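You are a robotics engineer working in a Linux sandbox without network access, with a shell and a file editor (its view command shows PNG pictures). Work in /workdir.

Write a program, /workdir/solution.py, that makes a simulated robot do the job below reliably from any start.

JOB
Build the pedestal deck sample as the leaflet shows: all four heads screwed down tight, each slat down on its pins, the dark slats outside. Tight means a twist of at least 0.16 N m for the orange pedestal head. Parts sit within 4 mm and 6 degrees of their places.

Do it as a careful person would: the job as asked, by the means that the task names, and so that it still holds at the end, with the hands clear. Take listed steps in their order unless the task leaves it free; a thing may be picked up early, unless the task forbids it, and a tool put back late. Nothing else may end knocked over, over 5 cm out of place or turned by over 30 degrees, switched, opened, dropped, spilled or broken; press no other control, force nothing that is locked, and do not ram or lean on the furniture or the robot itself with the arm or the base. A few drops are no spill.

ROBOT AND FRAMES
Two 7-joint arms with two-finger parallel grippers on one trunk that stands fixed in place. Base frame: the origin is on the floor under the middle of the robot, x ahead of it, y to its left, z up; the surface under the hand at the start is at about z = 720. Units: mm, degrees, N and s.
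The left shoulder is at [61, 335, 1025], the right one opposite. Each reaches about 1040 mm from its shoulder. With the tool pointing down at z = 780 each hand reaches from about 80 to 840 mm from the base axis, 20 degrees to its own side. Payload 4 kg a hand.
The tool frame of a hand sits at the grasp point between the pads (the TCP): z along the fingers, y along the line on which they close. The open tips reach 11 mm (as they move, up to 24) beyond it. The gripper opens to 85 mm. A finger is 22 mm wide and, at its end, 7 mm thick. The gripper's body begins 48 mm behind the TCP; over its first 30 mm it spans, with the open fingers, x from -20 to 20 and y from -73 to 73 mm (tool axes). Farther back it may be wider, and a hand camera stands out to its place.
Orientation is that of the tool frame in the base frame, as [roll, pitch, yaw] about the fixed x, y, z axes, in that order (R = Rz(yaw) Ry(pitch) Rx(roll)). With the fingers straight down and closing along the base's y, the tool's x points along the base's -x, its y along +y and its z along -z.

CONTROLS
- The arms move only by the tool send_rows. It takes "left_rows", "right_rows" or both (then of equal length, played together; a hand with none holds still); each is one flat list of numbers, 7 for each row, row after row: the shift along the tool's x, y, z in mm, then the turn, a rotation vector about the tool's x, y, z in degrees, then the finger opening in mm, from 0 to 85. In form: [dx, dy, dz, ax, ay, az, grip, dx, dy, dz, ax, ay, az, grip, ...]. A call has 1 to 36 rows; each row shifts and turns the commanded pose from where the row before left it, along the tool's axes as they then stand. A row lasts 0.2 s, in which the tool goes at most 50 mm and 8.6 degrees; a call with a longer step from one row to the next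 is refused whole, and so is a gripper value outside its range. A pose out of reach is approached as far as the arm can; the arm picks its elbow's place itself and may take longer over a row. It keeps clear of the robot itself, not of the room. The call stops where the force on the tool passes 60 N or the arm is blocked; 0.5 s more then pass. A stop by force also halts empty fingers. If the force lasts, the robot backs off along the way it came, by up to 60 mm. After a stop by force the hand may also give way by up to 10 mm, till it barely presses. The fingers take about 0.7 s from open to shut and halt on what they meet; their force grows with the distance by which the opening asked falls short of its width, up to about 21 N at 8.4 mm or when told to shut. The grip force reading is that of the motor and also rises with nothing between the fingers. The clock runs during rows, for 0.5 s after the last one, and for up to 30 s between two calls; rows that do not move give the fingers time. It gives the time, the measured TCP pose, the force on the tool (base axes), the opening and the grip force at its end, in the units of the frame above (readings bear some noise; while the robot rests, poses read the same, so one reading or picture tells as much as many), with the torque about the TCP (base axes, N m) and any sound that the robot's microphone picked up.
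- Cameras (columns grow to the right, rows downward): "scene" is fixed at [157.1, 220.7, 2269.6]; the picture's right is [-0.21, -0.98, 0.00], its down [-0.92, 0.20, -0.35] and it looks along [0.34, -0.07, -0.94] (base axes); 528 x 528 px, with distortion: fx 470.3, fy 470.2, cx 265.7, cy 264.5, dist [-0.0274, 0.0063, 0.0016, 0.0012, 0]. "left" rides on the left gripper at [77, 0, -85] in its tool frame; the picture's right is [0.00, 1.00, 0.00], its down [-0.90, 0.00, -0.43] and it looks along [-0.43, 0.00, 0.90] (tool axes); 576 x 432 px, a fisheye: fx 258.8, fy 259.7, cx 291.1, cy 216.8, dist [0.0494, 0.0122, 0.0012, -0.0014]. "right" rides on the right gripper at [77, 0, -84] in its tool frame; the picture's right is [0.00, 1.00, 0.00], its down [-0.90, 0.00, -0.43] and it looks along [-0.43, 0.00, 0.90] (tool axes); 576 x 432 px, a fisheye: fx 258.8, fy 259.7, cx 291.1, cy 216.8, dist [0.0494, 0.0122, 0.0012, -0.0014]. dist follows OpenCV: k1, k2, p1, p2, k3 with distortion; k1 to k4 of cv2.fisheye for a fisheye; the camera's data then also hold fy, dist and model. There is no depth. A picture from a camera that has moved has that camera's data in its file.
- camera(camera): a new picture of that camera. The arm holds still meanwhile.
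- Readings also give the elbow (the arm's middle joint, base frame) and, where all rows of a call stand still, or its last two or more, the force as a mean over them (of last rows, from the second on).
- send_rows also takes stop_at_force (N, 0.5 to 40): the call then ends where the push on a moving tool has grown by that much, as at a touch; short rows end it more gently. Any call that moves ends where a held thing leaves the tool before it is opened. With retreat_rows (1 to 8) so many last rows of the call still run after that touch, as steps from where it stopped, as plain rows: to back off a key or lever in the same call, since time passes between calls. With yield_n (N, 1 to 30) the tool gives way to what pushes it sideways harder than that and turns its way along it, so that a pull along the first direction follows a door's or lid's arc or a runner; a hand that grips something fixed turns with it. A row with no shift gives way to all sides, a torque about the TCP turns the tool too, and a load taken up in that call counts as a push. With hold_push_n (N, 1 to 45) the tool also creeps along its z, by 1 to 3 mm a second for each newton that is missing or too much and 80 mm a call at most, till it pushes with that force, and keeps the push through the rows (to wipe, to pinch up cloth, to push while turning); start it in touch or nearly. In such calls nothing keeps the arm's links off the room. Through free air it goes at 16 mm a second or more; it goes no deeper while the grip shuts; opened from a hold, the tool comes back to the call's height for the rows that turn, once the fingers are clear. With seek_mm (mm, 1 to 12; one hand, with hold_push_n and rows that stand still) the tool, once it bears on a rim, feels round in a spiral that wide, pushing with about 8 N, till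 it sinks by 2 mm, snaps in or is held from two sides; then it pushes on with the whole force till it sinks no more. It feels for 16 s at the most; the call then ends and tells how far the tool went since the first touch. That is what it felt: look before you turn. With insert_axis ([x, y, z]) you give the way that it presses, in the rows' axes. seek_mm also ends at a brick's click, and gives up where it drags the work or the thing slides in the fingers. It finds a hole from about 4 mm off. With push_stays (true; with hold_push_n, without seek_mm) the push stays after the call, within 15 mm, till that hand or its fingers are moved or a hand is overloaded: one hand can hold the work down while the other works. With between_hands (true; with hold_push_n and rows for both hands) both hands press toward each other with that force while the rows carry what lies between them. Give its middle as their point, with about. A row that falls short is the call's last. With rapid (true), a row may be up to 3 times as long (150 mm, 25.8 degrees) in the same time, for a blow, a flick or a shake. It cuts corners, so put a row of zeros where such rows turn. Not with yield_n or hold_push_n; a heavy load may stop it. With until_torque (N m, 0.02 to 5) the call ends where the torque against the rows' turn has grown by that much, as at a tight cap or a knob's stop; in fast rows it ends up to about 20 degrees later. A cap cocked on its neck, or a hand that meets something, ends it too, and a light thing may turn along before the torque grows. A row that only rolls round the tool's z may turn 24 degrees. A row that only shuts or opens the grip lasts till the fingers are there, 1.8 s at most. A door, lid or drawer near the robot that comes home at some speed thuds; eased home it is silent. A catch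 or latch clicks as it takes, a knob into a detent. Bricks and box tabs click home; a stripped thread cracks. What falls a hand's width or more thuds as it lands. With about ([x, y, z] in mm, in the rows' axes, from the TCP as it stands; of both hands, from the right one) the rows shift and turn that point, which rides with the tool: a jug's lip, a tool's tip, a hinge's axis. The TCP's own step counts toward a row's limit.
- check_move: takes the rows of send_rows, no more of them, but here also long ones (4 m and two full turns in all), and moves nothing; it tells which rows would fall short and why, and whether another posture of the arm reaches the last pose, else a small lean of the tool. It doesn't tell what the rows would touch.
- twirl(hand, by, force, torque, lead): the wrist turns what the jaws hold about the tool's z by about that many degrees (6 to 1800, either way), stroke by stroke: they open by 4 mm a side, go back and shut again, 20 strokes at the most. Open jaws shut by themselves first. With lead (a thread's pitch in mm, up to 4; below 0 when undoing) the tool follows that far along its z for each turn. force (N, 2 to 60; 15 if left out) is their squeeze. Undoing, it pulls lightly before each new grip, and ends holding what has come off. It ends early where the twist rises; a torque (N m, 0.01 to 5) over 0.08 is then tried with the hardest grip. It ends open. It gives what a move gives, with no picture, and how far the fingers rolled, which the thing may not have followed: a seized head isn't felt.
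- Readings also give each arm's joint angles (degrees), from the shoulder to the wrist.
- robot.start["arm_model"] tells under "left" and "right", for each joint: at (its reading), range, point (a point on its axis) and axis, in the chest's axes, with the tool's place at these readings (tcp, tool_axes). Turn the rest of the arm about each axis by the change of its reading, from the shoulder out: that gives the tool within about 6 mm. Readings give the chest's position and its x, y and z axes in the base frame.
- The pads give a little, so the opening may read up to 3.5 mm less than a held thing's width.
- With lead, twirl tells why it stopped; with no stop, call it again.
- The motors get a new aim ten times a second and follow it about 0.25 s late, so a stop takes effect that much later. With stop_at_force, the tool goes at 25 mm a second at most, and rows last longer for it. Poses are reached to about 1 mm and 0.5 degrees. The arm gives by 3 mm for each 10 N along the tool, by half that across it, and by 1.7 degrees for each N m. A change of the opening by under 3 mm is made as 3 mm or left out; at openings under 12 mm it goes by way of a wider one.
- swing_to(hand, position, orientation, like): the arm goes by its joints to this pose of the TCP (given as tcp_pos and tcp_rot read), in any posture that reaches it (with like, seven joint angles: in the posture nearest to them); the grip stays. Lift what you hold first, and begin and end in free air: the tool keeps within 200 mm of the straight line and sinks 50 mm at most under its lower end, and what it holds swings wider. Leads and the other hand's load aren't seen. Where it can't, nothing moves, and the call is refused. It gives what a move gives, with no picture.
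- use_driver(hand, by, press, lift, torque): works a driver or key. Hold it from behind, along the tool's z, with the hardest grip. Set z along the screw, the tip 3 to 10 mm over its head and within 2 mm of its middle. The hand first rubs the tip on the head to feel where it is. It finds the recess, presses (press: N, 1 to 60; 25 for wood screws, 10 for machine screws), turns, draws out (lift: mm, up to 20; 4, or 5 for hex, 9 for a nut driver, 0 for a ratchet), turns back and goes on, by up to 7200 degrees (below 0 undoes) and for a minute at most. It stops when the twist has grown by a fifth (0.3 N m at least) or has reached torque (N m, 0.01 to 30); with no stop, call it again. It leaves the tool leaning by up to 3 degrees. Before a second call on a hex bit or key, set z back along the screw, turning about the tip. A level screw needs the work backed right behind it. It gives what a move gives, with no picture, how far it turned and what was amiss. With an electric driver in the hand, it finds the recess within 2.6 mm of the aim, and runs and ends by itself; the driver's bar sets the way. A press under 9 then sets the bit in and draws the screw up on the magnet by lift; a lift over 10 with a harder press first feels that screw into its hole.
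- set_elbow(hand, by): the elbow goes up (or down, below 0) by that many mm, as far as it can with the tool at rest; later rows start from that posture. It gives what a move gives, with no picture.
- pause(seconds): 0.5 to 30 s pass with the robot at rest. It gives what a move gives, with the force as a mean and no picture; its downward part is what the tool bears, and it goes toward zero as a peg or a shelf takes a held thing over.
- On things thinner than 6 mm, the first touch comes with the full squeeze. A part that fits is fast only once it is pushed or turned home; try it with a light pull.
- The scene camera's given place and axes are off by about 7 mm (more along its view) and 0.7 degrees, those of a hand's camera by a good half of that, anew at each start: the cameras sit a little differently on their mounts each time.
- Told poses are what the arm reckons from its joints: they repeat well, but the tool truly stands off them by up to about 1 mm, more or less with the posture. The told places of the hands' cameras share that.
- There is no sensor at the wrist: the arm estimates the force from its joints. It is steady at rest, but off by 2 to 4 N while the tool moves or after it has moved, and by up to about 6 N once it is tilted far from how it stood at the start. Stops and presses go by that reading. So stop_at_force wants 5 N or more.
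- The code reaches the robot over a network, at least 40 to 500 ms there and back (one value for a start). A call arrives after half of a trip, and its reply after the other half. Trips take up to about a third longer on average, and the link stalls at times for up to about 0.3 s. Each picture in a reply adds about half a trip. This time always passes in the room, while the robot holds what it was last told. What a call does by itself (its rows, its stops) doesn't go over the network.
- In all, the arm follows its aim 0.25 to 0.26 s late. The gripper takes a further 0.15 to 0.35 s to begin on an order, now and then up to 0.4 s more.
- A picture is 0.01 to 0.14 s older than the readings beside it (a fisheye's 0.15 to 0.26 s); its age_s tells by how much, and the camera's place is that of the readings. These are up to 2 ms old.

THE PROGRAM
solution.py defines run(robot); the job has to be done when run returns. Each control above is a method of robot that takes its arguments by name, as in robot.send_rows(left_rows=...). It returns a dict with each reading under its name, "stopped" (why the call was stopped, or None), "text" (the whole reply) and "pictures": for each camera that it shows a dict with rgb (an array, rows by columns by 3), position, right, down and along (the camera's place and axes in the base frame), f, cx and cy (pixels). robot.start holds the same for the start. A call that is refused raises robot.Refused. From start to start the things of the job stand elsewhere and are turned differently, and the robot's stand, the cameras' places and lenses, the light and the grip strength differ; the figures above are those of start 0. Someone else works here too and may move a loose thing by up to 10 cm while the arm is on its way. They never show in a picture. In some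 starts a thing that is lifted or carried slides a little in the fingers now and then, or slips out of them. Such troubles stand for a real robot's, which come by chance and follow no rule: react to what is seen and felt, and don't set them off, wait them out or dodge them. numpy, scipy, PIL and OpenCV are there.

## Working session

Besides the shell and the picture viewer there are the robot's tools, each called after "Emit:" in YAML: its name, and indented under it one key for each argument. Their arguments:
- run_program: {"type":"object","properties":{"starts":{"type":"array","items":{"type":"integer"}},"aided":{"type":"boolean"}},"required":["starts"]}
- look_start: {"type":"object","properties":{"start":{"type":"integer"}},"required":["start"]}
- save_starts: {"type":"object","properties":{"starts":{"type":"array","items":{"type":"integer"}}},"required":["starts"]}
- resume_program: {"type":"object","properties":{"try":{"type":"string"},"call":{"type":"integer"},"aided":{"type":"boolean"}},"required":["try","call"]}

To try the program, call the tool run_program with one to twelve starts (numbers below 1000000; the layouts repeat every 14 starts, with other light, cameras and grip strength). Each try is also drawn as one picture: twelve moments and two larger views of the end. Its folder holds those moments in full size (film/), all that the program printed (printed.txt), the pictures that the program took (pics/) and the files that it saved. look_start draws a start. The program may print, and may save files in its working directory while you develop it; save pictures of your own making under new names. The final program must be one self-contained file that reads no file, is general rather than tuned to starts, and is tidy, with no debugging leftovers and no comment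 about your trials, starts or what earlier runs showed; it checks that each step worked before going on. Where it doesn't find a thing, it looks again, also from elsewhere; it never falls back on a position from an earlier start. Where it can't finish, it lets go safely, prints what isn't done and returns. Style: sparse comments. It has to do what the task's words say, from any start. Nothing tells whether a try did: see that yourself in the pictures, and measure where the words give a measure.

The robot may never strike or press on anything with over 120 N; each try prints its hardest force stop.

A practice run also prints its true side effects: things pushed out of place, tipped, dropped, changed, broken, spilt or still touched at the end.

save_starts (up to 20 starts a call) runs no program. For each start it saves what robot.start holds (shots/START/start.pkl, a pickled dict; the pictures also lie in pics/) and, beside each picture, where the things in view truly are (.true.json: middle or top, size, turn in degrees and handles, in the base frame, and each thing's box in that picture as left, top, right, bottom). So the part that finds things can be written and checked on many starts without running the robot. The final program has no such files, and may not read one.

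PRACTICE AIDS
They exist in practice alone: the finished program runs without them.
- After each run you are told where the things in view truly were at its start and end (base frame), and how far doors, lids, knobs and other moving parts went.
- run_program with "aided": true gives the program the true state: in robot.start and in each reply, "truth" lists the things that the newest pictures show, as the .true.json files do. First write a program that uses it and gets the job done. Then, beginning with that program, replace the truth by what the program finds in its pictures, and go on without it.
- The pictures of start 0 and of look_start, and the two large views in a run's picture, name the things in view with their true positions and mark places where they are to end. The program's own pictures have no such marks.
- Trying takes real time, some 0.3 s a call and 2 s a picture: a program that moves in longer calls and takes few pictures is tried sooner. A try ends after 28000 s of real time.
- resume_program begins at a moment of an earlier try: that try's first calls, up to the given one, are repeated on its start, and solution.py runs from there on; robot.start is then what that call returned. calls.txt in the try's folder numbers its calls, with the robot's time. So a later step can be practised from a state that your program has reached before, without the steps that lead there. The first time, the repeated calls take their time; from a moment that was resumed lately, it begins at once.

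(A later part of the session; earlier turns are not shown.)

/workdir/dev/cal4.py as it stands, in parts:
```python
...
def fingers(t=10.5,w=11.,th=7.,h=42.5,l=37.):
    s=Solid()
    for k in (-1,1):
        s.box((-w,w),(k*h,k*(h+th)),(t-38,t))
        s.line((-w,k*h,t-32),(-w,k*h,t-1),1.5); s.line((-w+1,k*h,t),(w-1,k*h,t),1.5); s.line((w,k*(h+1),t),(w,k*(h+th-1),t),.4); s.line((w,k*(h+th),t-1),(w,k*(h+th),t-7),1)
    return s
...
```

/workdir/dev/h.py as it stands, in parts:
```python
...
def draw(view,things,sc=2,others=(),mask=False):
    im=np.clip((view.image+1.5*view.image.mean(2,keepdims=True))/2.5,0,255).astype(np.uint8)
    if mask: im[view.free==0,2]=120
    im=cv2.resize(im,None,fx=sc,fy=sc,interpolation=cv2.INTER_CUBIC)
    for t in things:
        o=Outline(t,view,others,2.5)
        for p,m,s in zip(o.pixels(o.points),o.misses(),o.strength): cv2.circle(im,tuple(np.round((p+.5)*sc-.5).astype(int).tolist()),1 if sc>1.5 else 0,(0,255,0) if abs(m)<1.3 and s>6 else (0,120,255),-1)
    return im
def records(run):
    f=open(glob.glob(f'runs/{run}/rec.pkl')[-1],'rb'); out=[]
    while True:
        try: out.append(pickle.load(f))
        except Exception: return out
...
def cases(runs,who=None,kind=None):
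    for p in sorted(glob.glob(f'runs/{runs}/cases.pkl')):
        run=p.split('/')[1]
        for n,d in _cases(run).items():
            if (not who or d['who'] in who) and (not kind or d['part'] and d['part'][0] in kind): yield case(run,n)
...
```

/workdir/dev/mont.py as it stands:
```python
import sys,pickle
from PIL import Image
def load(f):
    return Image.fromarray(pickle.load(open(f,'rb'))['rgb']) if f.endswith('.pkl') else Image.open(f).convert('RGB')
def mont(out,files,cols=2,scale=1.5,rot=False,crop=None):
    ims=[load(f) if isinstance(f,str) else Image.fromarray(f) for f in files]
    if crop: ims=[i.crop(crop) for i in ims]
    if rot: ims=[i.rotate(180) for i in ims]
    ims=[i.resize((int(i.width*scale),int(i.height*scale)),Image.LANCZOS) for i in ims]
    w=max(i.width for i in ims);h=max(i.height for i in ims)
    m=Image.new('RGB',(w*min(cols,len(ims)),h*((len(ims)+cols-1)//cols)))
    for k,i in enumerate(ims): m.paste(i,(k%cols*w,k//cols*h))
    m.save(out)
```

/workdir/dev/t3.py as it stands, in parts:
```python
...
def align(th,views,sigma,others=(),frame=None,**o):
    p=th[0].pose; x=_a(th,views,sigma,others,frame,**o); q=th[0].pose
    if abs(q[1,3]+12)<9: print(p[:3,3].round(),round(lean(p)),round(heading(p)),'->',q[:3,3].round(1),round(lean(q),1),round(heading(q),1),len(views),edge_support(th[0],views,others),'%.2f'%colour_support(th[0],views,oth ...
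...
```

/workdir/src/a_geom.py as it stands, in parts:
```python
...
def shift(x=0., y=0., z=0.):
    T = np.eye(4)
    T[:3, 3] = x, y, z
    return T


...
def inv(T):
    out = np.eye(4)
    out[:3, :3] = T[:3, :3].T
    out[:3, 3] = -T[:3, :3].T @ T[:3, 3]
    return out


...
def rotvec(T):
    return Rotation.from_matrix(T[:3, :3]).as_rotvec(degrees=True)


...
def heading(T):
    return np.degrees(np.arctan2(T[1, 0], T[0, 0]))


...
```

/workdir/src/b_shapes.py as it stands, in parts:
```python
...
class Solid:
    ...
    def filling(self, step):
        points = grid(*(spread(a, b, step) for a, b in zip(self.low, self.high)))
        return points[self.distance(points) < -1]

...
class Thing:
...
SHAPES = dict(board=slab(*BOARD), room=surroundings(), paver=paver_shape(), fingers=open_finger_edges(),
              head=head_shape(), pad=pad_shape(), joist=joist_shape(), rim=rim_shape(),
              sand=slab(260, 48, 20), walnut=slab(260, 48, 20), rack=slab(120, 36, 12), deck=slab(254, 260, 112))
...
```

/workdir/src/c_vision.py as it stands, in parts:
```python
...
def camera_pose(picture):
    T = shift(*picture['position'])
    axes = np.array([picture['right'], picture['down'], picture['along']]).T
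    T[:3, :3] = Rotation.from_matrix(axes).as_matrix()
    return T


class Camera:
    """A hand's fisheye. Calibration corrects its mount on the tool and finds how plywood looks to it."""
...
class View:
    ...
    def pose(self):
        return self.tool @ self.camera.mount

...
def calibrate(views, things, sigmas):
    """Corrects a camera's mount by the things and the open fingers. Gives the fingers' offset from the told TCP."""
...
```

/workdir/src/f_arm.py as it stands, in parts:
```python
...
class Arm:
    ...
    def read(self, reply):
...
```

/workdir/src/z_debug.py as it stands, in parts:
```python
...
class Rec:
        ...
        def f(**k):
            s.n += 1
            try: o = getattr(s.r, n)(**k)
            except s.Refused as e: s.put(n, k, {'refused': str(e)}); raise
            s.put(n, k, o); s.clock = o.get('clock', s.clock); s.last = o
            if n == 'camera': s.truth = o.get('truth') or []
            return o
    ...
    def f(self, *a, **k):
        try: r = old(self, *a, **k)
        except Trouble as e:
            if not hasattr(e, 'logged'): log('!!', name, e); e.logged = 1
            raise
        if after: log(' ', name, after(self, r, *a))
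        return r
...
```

View /workdir/pics/a.png

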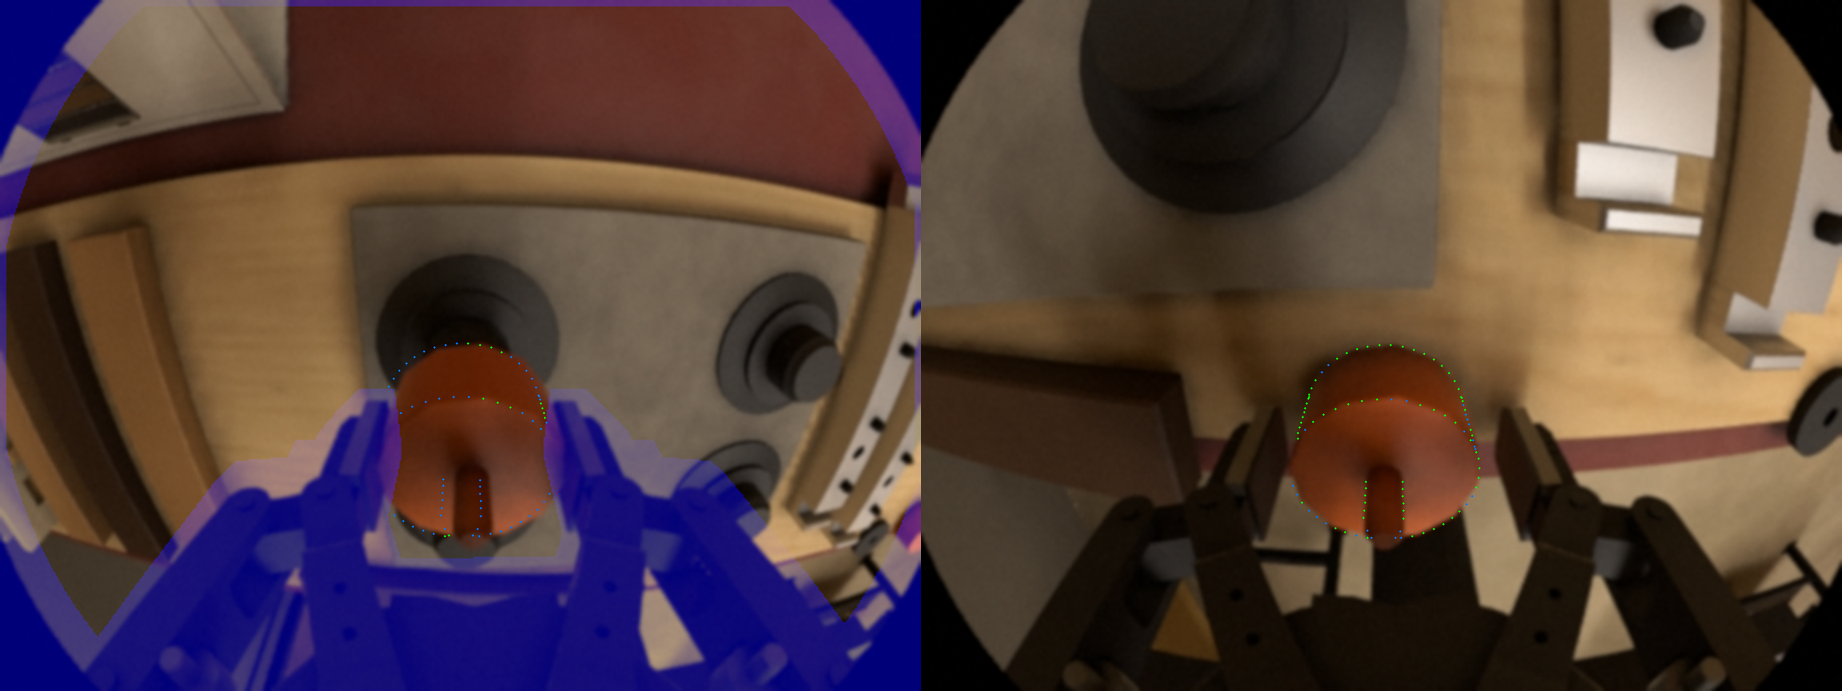

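```bash
cd /workdir; python3 - <<'EOF'
exec(open('dev/h.py').read())
ims=[]
for s in (0,1,12,13):
    run='010_start%d'%s; rec=records(run)
    for a in ('left','right'):
        cs=[c for c in cases(run) if c.arm==a]
        if not cs: continue
        c=cs[0]; cam=c.view.camera; print(s,a,c.fingers[:3,3],(inv(cam.told)@cam.mount)[:3,3],rotvec(inv(cam.told)@cam.mount),cam.mount[:3,3],SHAPES['head'].filling(4.).mean(0))
        if a=='left':
            v=View([o for n,k,o in rec if n=='camera' and k['camera']==a][1]['pictures'][a],cam,85); v.tool=np.eye(4); v.free[:]=1
            ims.append(draw(v,[Thing('fingers',c.fingers)],3)[690:960,500:1260])
            c=[c for c in cs if c.held][0]; v=c.view; print((inv(c.pose)@c.part.pose)[:3,3],(inv(c.pose)@v.tool)[:3,3],rotvec(inv(c.pose)@v.tool)); ims.append(draw(v,[c.part],3)[620:1050,500:1260])
mont('pics/a.png',ims,scale=1)
EOF
```

```text
0 left [ 0.12 -0.73 -0.07] [-2.32 -2.53  2.47] [ 0.25  0.35 -0.04] [ 78.42  -3.11 -80.98] [-0.   -0.   14.16]
[-4.07  0.   26.16] [0.18 2.57 0.49] [0.19 0.01 0.  ]
0 right [-0.36 -0.09 -0.01] [-0.78  2.36 -4.08] [-0.23 -0.25 -0.08] [ 76.43  -1.08 -88.9 ] [-0.   -0.   14.16]
1 left [-0.25  1.11 -0.01] [2.22 0.7  0.78] [-0.18 -0.02  0.71] [ 75.39   3.42 -84.03] [-0.   -0.   14.16]
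[-2.34  0.   26.33] [ 0.97 -3.6  -1.46] [ 0.01 -0.01  0.02]
12 left [ 0.63 -0.51 -0.09] [-1.4   2.08  7.19] [-0.64 -0.08  0.04] [ 72.44  -2.03 -78.99] [-0.   -0.   14.16]
[-2.05 -0.   27.33] [-1.7   2.03  0.14] [ 0.09 -0.24  0.06]
13 left [ 0.2  -1.09 -0.04] [-1.54 -1.09 -6.94] [-0.05  0.03 -0.2 ] [ 80.97  -2.65 -90.2 ] [-0.   -0.   14.16]
[-0.24  0.   26.03] [-0.52  3.65 -0.25] [ 0.07 -0.04 -0.01]
```

View /workdir/pics/a.png

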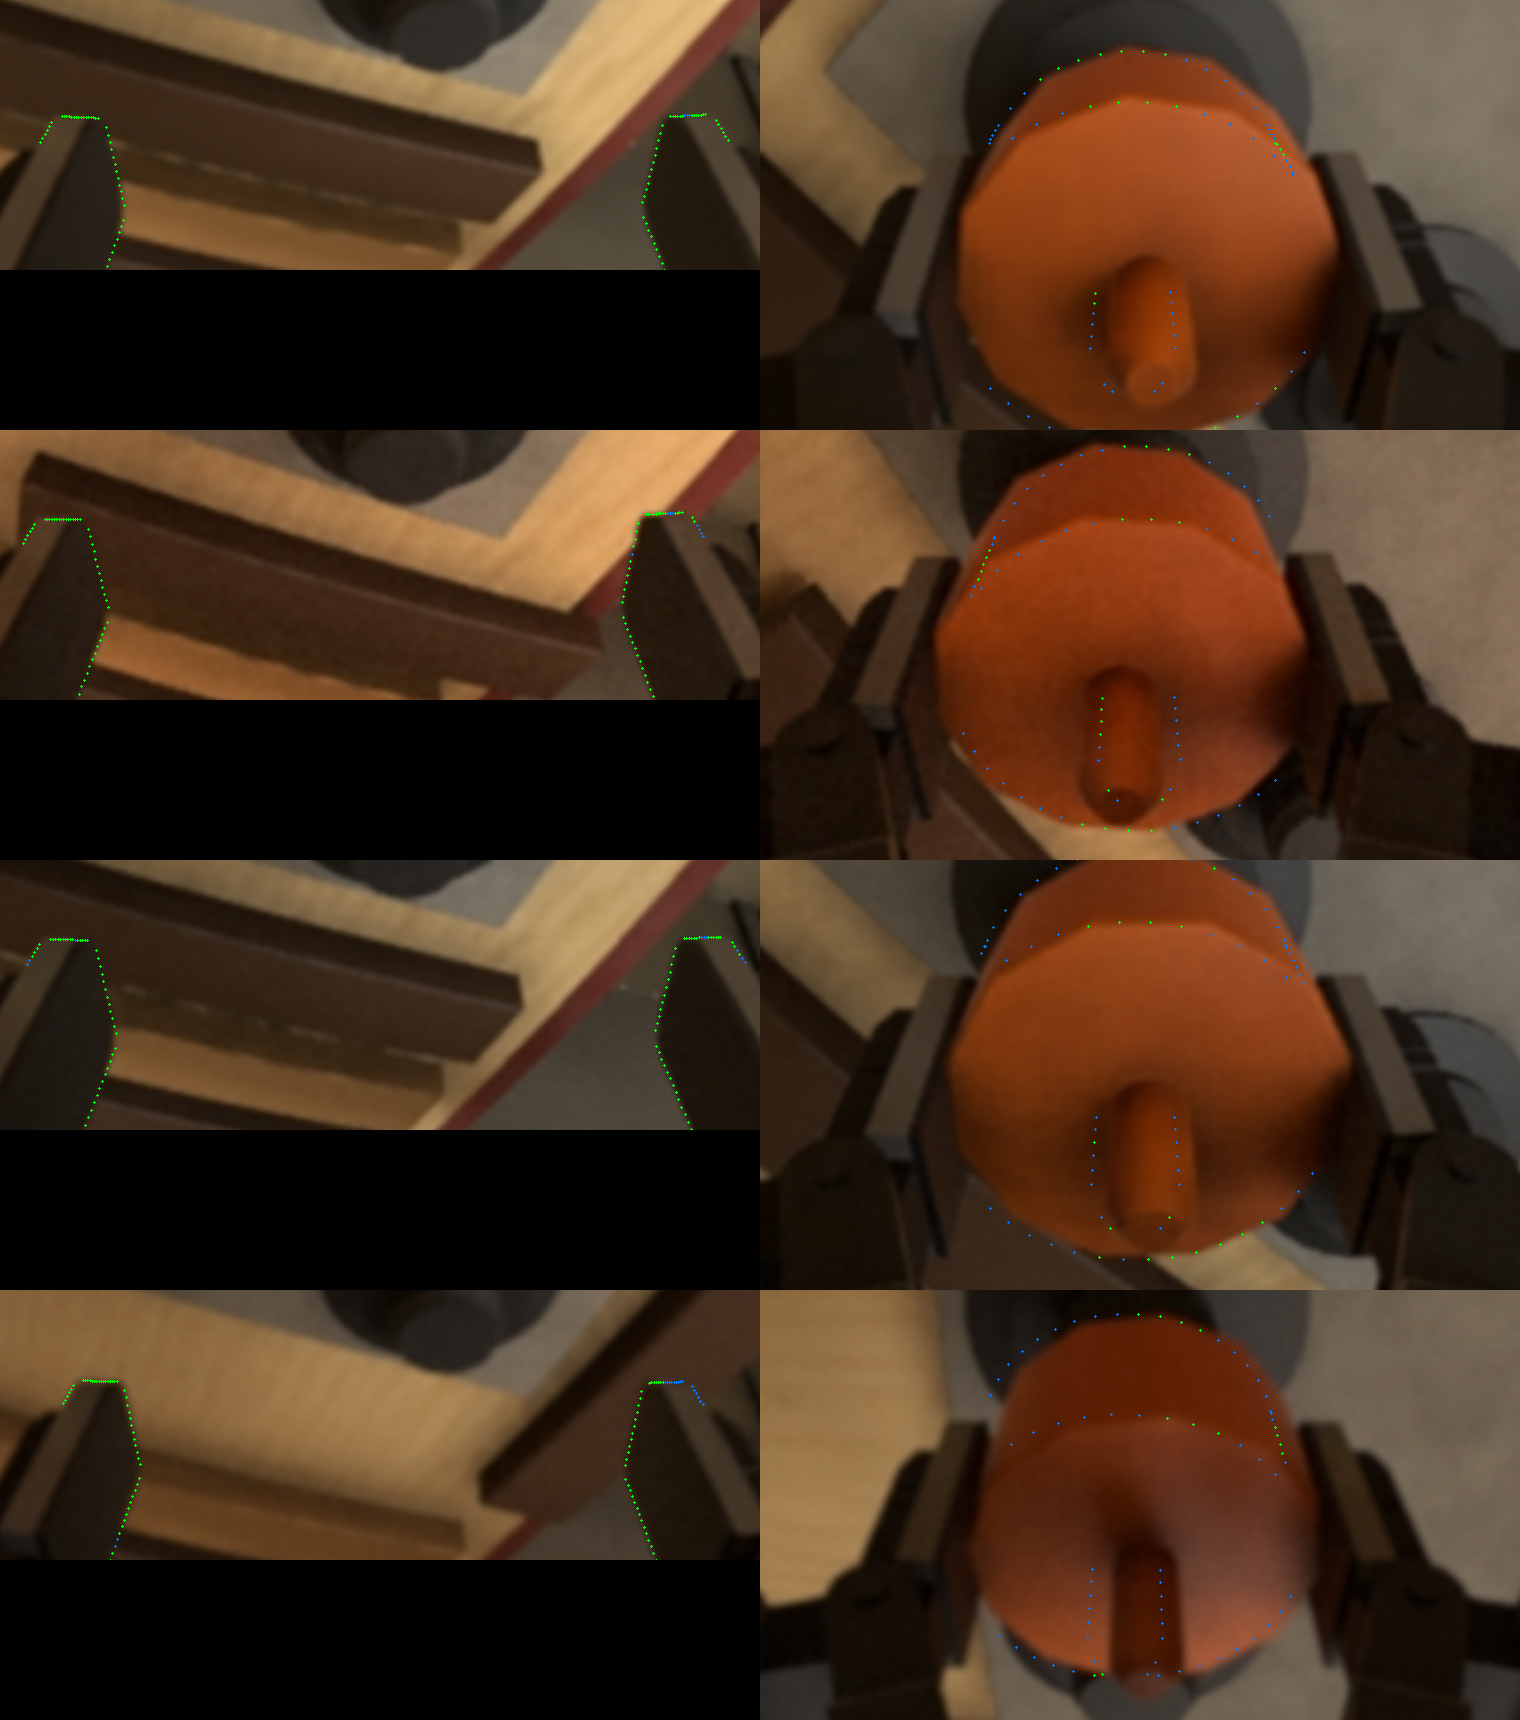

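```bash
cd /workdir; python3 - <<'EOF'
exec(open('dev/h.py').read())
def P(o,a):
    T=shift(*o[a+'_tcp_pos']); T[:3,:3]=Rotation.from_euler('xyz',o[a+'_tcp_rot'],degrees=True).as_matrix(); return T
for s in (13,1):
    rec=records('010_start%d'%s); last=rec[0][2]
    for i,(n,k,o) in enumerate(rec[:75]):
        if 'left_tcp_pos' in o: last=o
        if 'left' in o.get('pictures',{}) and 'position' in o['pictures']['left']:
            M=inv(P(last,'left'))@camera_pose(o['pictures']['left']); print(i,n,M[:3,3],rotvec(M),o['pictures']['left'].get('age_s'))
    print(rec[2][2]['text'],rec[2][2]['taken'],list(rec[1][2]['pictures']))
EOF
```

```text
0 start [ 77.   -1.1 -84.4] [-20.02 -19.95  88.38] 0.213
2 camera [ 77.79  -1.12 -84.3 ] [-20.07 -20.    88.4 ] 0.215
4 camera [ 77.57   0.26 -84.94] [-20.03 -20.04  88.39] 0.2
6 camera [ 76.4    1.15 -84.63] [-19.9  -19.96  88.46] 0.22
8 camera [ 75.85  -0.66 -84.14] [-19.98 -19.96  88.4 ] 0.196
10 camera [ 75.66  -0.02 -84.63] [-20.02 -19.89  88.39] 0.217
12 camera [ 76.24   1.36 -84.59] [-19.81 -20.    88.32] 0.223
28 camera [ 76.75   1.15 -84.54] [-19.93 -19.92  88.36] 0.223
30 camera [ 76.95   1.25 -85.14] [-19.92 -19.92  88.35] 0.199
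34 camera [ 76.74   1.55 -84.64] [-20.   -20.04  88.34] 0.203
40 camera [ 76.99   0.68 -84.43] [-19.95 -20.01  88.33] 0.202
42 camera [ 77.73   0.71 -84.2 ] [-20.04 -20.05  88.33] 0.199
44 camera [ 77.35   0.47 -85.71] [-19.86 -19.9   88.48] 0.208
46 camera [ 76.96   1.23 -84.73] [-19.88 -19.99  88.39] 0.201
50 camera [ 76.71   0.75 -84.5 ] [-19.98 -20.01  88.31] 0.219
56 camera [ 76.85   1.   -83.83] [-19.97 -20.07  88.35] 0.213
58 camera [ 77.75   0.5  -84.04] [-20.06 -20.06  88.25] 0.203
60 camera [ 76.76   0.99 -85.  ] [-19.84 -20.    88.39] 0.209
62 camera [ 76.74   1.17 -84.67] [-19.92 -20.06  88.39] 0.218
66 camera [ 76.9    0.65 -84.7 ] [-19.94 -19.96  88.28] 0.211
72 camera [ 76.67   0.69 -83.63] [-20.   -20.06  88.32] 0.2
74 camera [ 77.86   0.32 -84.4 ] [-20.01 -20.03  88.23] 0.2
taken  []
0 start [ 76.35   1.2  -84.43] [-19.94 -19.92  88.31] 0.174
2 camera [ 76.25   0.26 -84.57] [-19.97 -19.9   88.31] 0.186
4 camera [ 76.02  -0.72 -84.83] [-19.97 -19.95  88.37] 0.176
6 camera [ 77.51  -0.64 -84.73] [-19.99 -20.03  88.32] 0.199
8 camera [ 77.42   0.67 -84.9 ] [-19.95 -20.02  88.31] 0.177
10 camera [ 77.46  -0.03 -84.41] [-19.91 -20.01  88.31] 0.177
12 camera [ 77.52  -0.71 -84.32] [-20.05 -20.07  88.32] 0.197
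28 camera [ 76.37  -0.82 -84.56] [-20.03 -20.03  88.39] 0.175
30 camera [ 76.18  -0.95 -84.69] [-20.07 -19.89  88.31] 0.183
34 camera [ 77.09  -1.26 -85.89] [-19.94 -19.94  88.33] 0.198
40 camera [ 76.48  -0.8  -84.63] [-20.04 -20.    88.25] 0.182
42 camera [ 75.89   0.37 -84.35] [-20.03 -19.89  88.31] 0.189
44 camera [ 76.19  -0.52 -84.29] [-20.09 -19.99  88.37] 0.182
46 camera [ 76.65  -0.84 -84.92] [-20.1  -19.97  88.34] 0.18
50 camera [ 76.95  -1.41 -84.99] [-19.97 -20.03  88.3 ] 0.181
56 camera [ 76.31  -0.86 -84.26] [-20.03 -20.02  88.34] 0.172
58 camera [ 75.65   0.27 -84.28] [-20.1  -19.92  88.3 ] 0.202
60 camera [ 76.57  -0.83 -84.83] [-20.08 -19.97  88.36] 0.198
62 camera [ 76.39  -0.66 -84.55] [-20.06 -19.98  88.3 ] 0.19
66 camera [ 76.39  -0.91 -84.88] [-20.03 -19.92  88.31] 0.177
73 camera [ 76.62  -0.82 -84.36] [-20.07 -19.93  88.37] 0.182
taken  []
```

```bash
cd /workdir; python3 - <<'EOF'
exec(open('dev/h.py').read())
def P(o,a):
    T=shift(*o[a+'_tcp_pos']); T[:3,:3]=Rotation.from_euler('xyz',o[a+'_tcp_rot'],degrees=True).as_matrix(); return T
for s in (13,1,0,12):
    rec=records('010_start%d'%s); last=rec[0][2]; L=[]
    for i,(n,k,o) in enumerate(rec):
        if 'left_tcp_pos' in o: last=o
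        if 'left' in o.get('pictures',{}): L.append((P(last,'left'),o['pictures']['left'],last['left_finger_gap']))
    A=np.vstack([np.c_[T[:3,:3],np.eye(3)] for T,p,_ in L]); b=np.concatenate([p['position']-T[:3,3] for T,p,_ in L])
    x=np.linalg.lstsq(A,b,rcond=None)[0]; print(s,'mount',x[:3],'world off',x[3:],'rms',(A@x-b).reshape(-1,3).std(0))
    for mode in (0,1):
        cam=Camera(L[0][1],L[0][0]); cam.told[:3,3]=cam.mount[:3,3]=76.8,0,-84.6
        V=[View(p,cam,g) for T,p,g in L]
        if mode:
            for v,(T,_,_) in zip(V,L): v.tool=T
        paver=Thing('paver',shift(688+50*(s%14==1),183,731)); f=calibrate(V[1:5],[paver],[(9,9,9,.01,.01,2)])
        print('  mode',mode,'fingers',f[:3,3],'paver',paver.pose[:3,3],round(heading(paver.pose),2),'mount',cam.mount[:3,3])
        D=[]
        for v in V[1:5]+V[7:30]:
            p=copy.copy(paver); D.append(align([p],[v],(2,2,2,.01,.01,.3))[[0,1,2,5]])
        print('     per-view',np.std(D[:4],0),np.mean(D[4:],0),np.std(D[4:],0))
    print([t for t in rec[2][2]['truth'] if t['name'].startswith('pedes')])
EOF
```

```text
13 mount [ 76.93  -0.04 -84.  ] world off [-0.1  -1.04  0.53] rms [0.21 0.25 0.44]
  mode 0 fingers [ 0.01 -0.06 -0.05] paver [688.01 181.93 730.44] 0.0 mount [ 80.82  -1.65 -90.23]
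     per-view [0.06 0.12 0.04 0.04] [-0.12 -0.3   0.18  0.03] [0.17 0.13 0.76 0.03]
  mode 1 fingers [ 0.09 -0.19  0.02] paver [688.04 182.87 730.23] 0.12 mount [ 80.68  -1.86 -89.99]
     per-view [0.05 0.14 0.22 0.05] [-0.04 -0.44  0.26 -0.04] [0.36 0.32 0.48 0.06]
[]
1 mount [ 76.78   0.01 -84.77] world off [ 0.29  0.91 -0.15] rms [0.21 0.22 0.33]
  mode 0 fingers [ 0.18 -0.02 -0.02] paver [739.03 184.23 732.46] -0.08 mount [ 75.84   2.31 -84.08]
     per-view [0.14 0.11 0.26 0.04] [ 0.04 -0.03 -0.18  0.04] [0.35 0.33 0.66 0.03]
  mode 1 fingers [ 0.05 -0.15 -0.01] paver [738.9  183.46 732.16] -0.09 mount [ 75.7    2.24 -84.02]
     per-view [0.06 0.12 0.22 0.04] [ 0.21 -0.11 -0.08  0.05] [0.32 0.35 0.49 0.04]
[]
0 mount [ 76.82  -0.   -84.51] world off [-0.3  -1.11 -0.05] rms [0.19 0.22 0.36]
  mode 0 fingers [-0.24 -0.01 -0.09] paver [688.   182.23 730.9 ] 0.16 mount [ 78.09  -2.42 -81.  ]
     per-view [0.1  0.25 0.1  0.04] [-1.05 -0.18 -0.05  0.05] [0.95 0.5  0.29 0.14]
  mode 1 fingers [-0.02 -0.19 -0.07] paver [687.99 182.97 730.93] -0.14 mount [ 78.32  -1.83 -80.98]
     per-view [0.06 0.13 0.09 0.05] [-0.18 -0.09  0.18  0.07] [0.79 0.26 0.3  0.13]
[]
12 mount [ 76.79   0.01 -84.39] world off [-0.57 -0.62  0.12] rms [0.16 0.18 0.33]
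  mode 0 fingers [ 0.12  0.07 -0.09] paver [686.43 181.41 731.61] -0.1 mount [ 71.94  -1.46 -78.95]
     per-view [0.33 0.3  0.37 0.02] [-0.3   0.19  0.99  0.01] [1.15 1.49 1.35 0.08]
  mode 1 fingers [-0.06 -0.07 -0.09] paver [687.52 181.41 731.77] -0.1 mount [ 71.88  -1.57 -78.81]
     per-view [0.17 0.26 0.14 0.05] [-0.41  0.12  0.72  0.01] [0.65 1.   1.42 0.06]
[]
```

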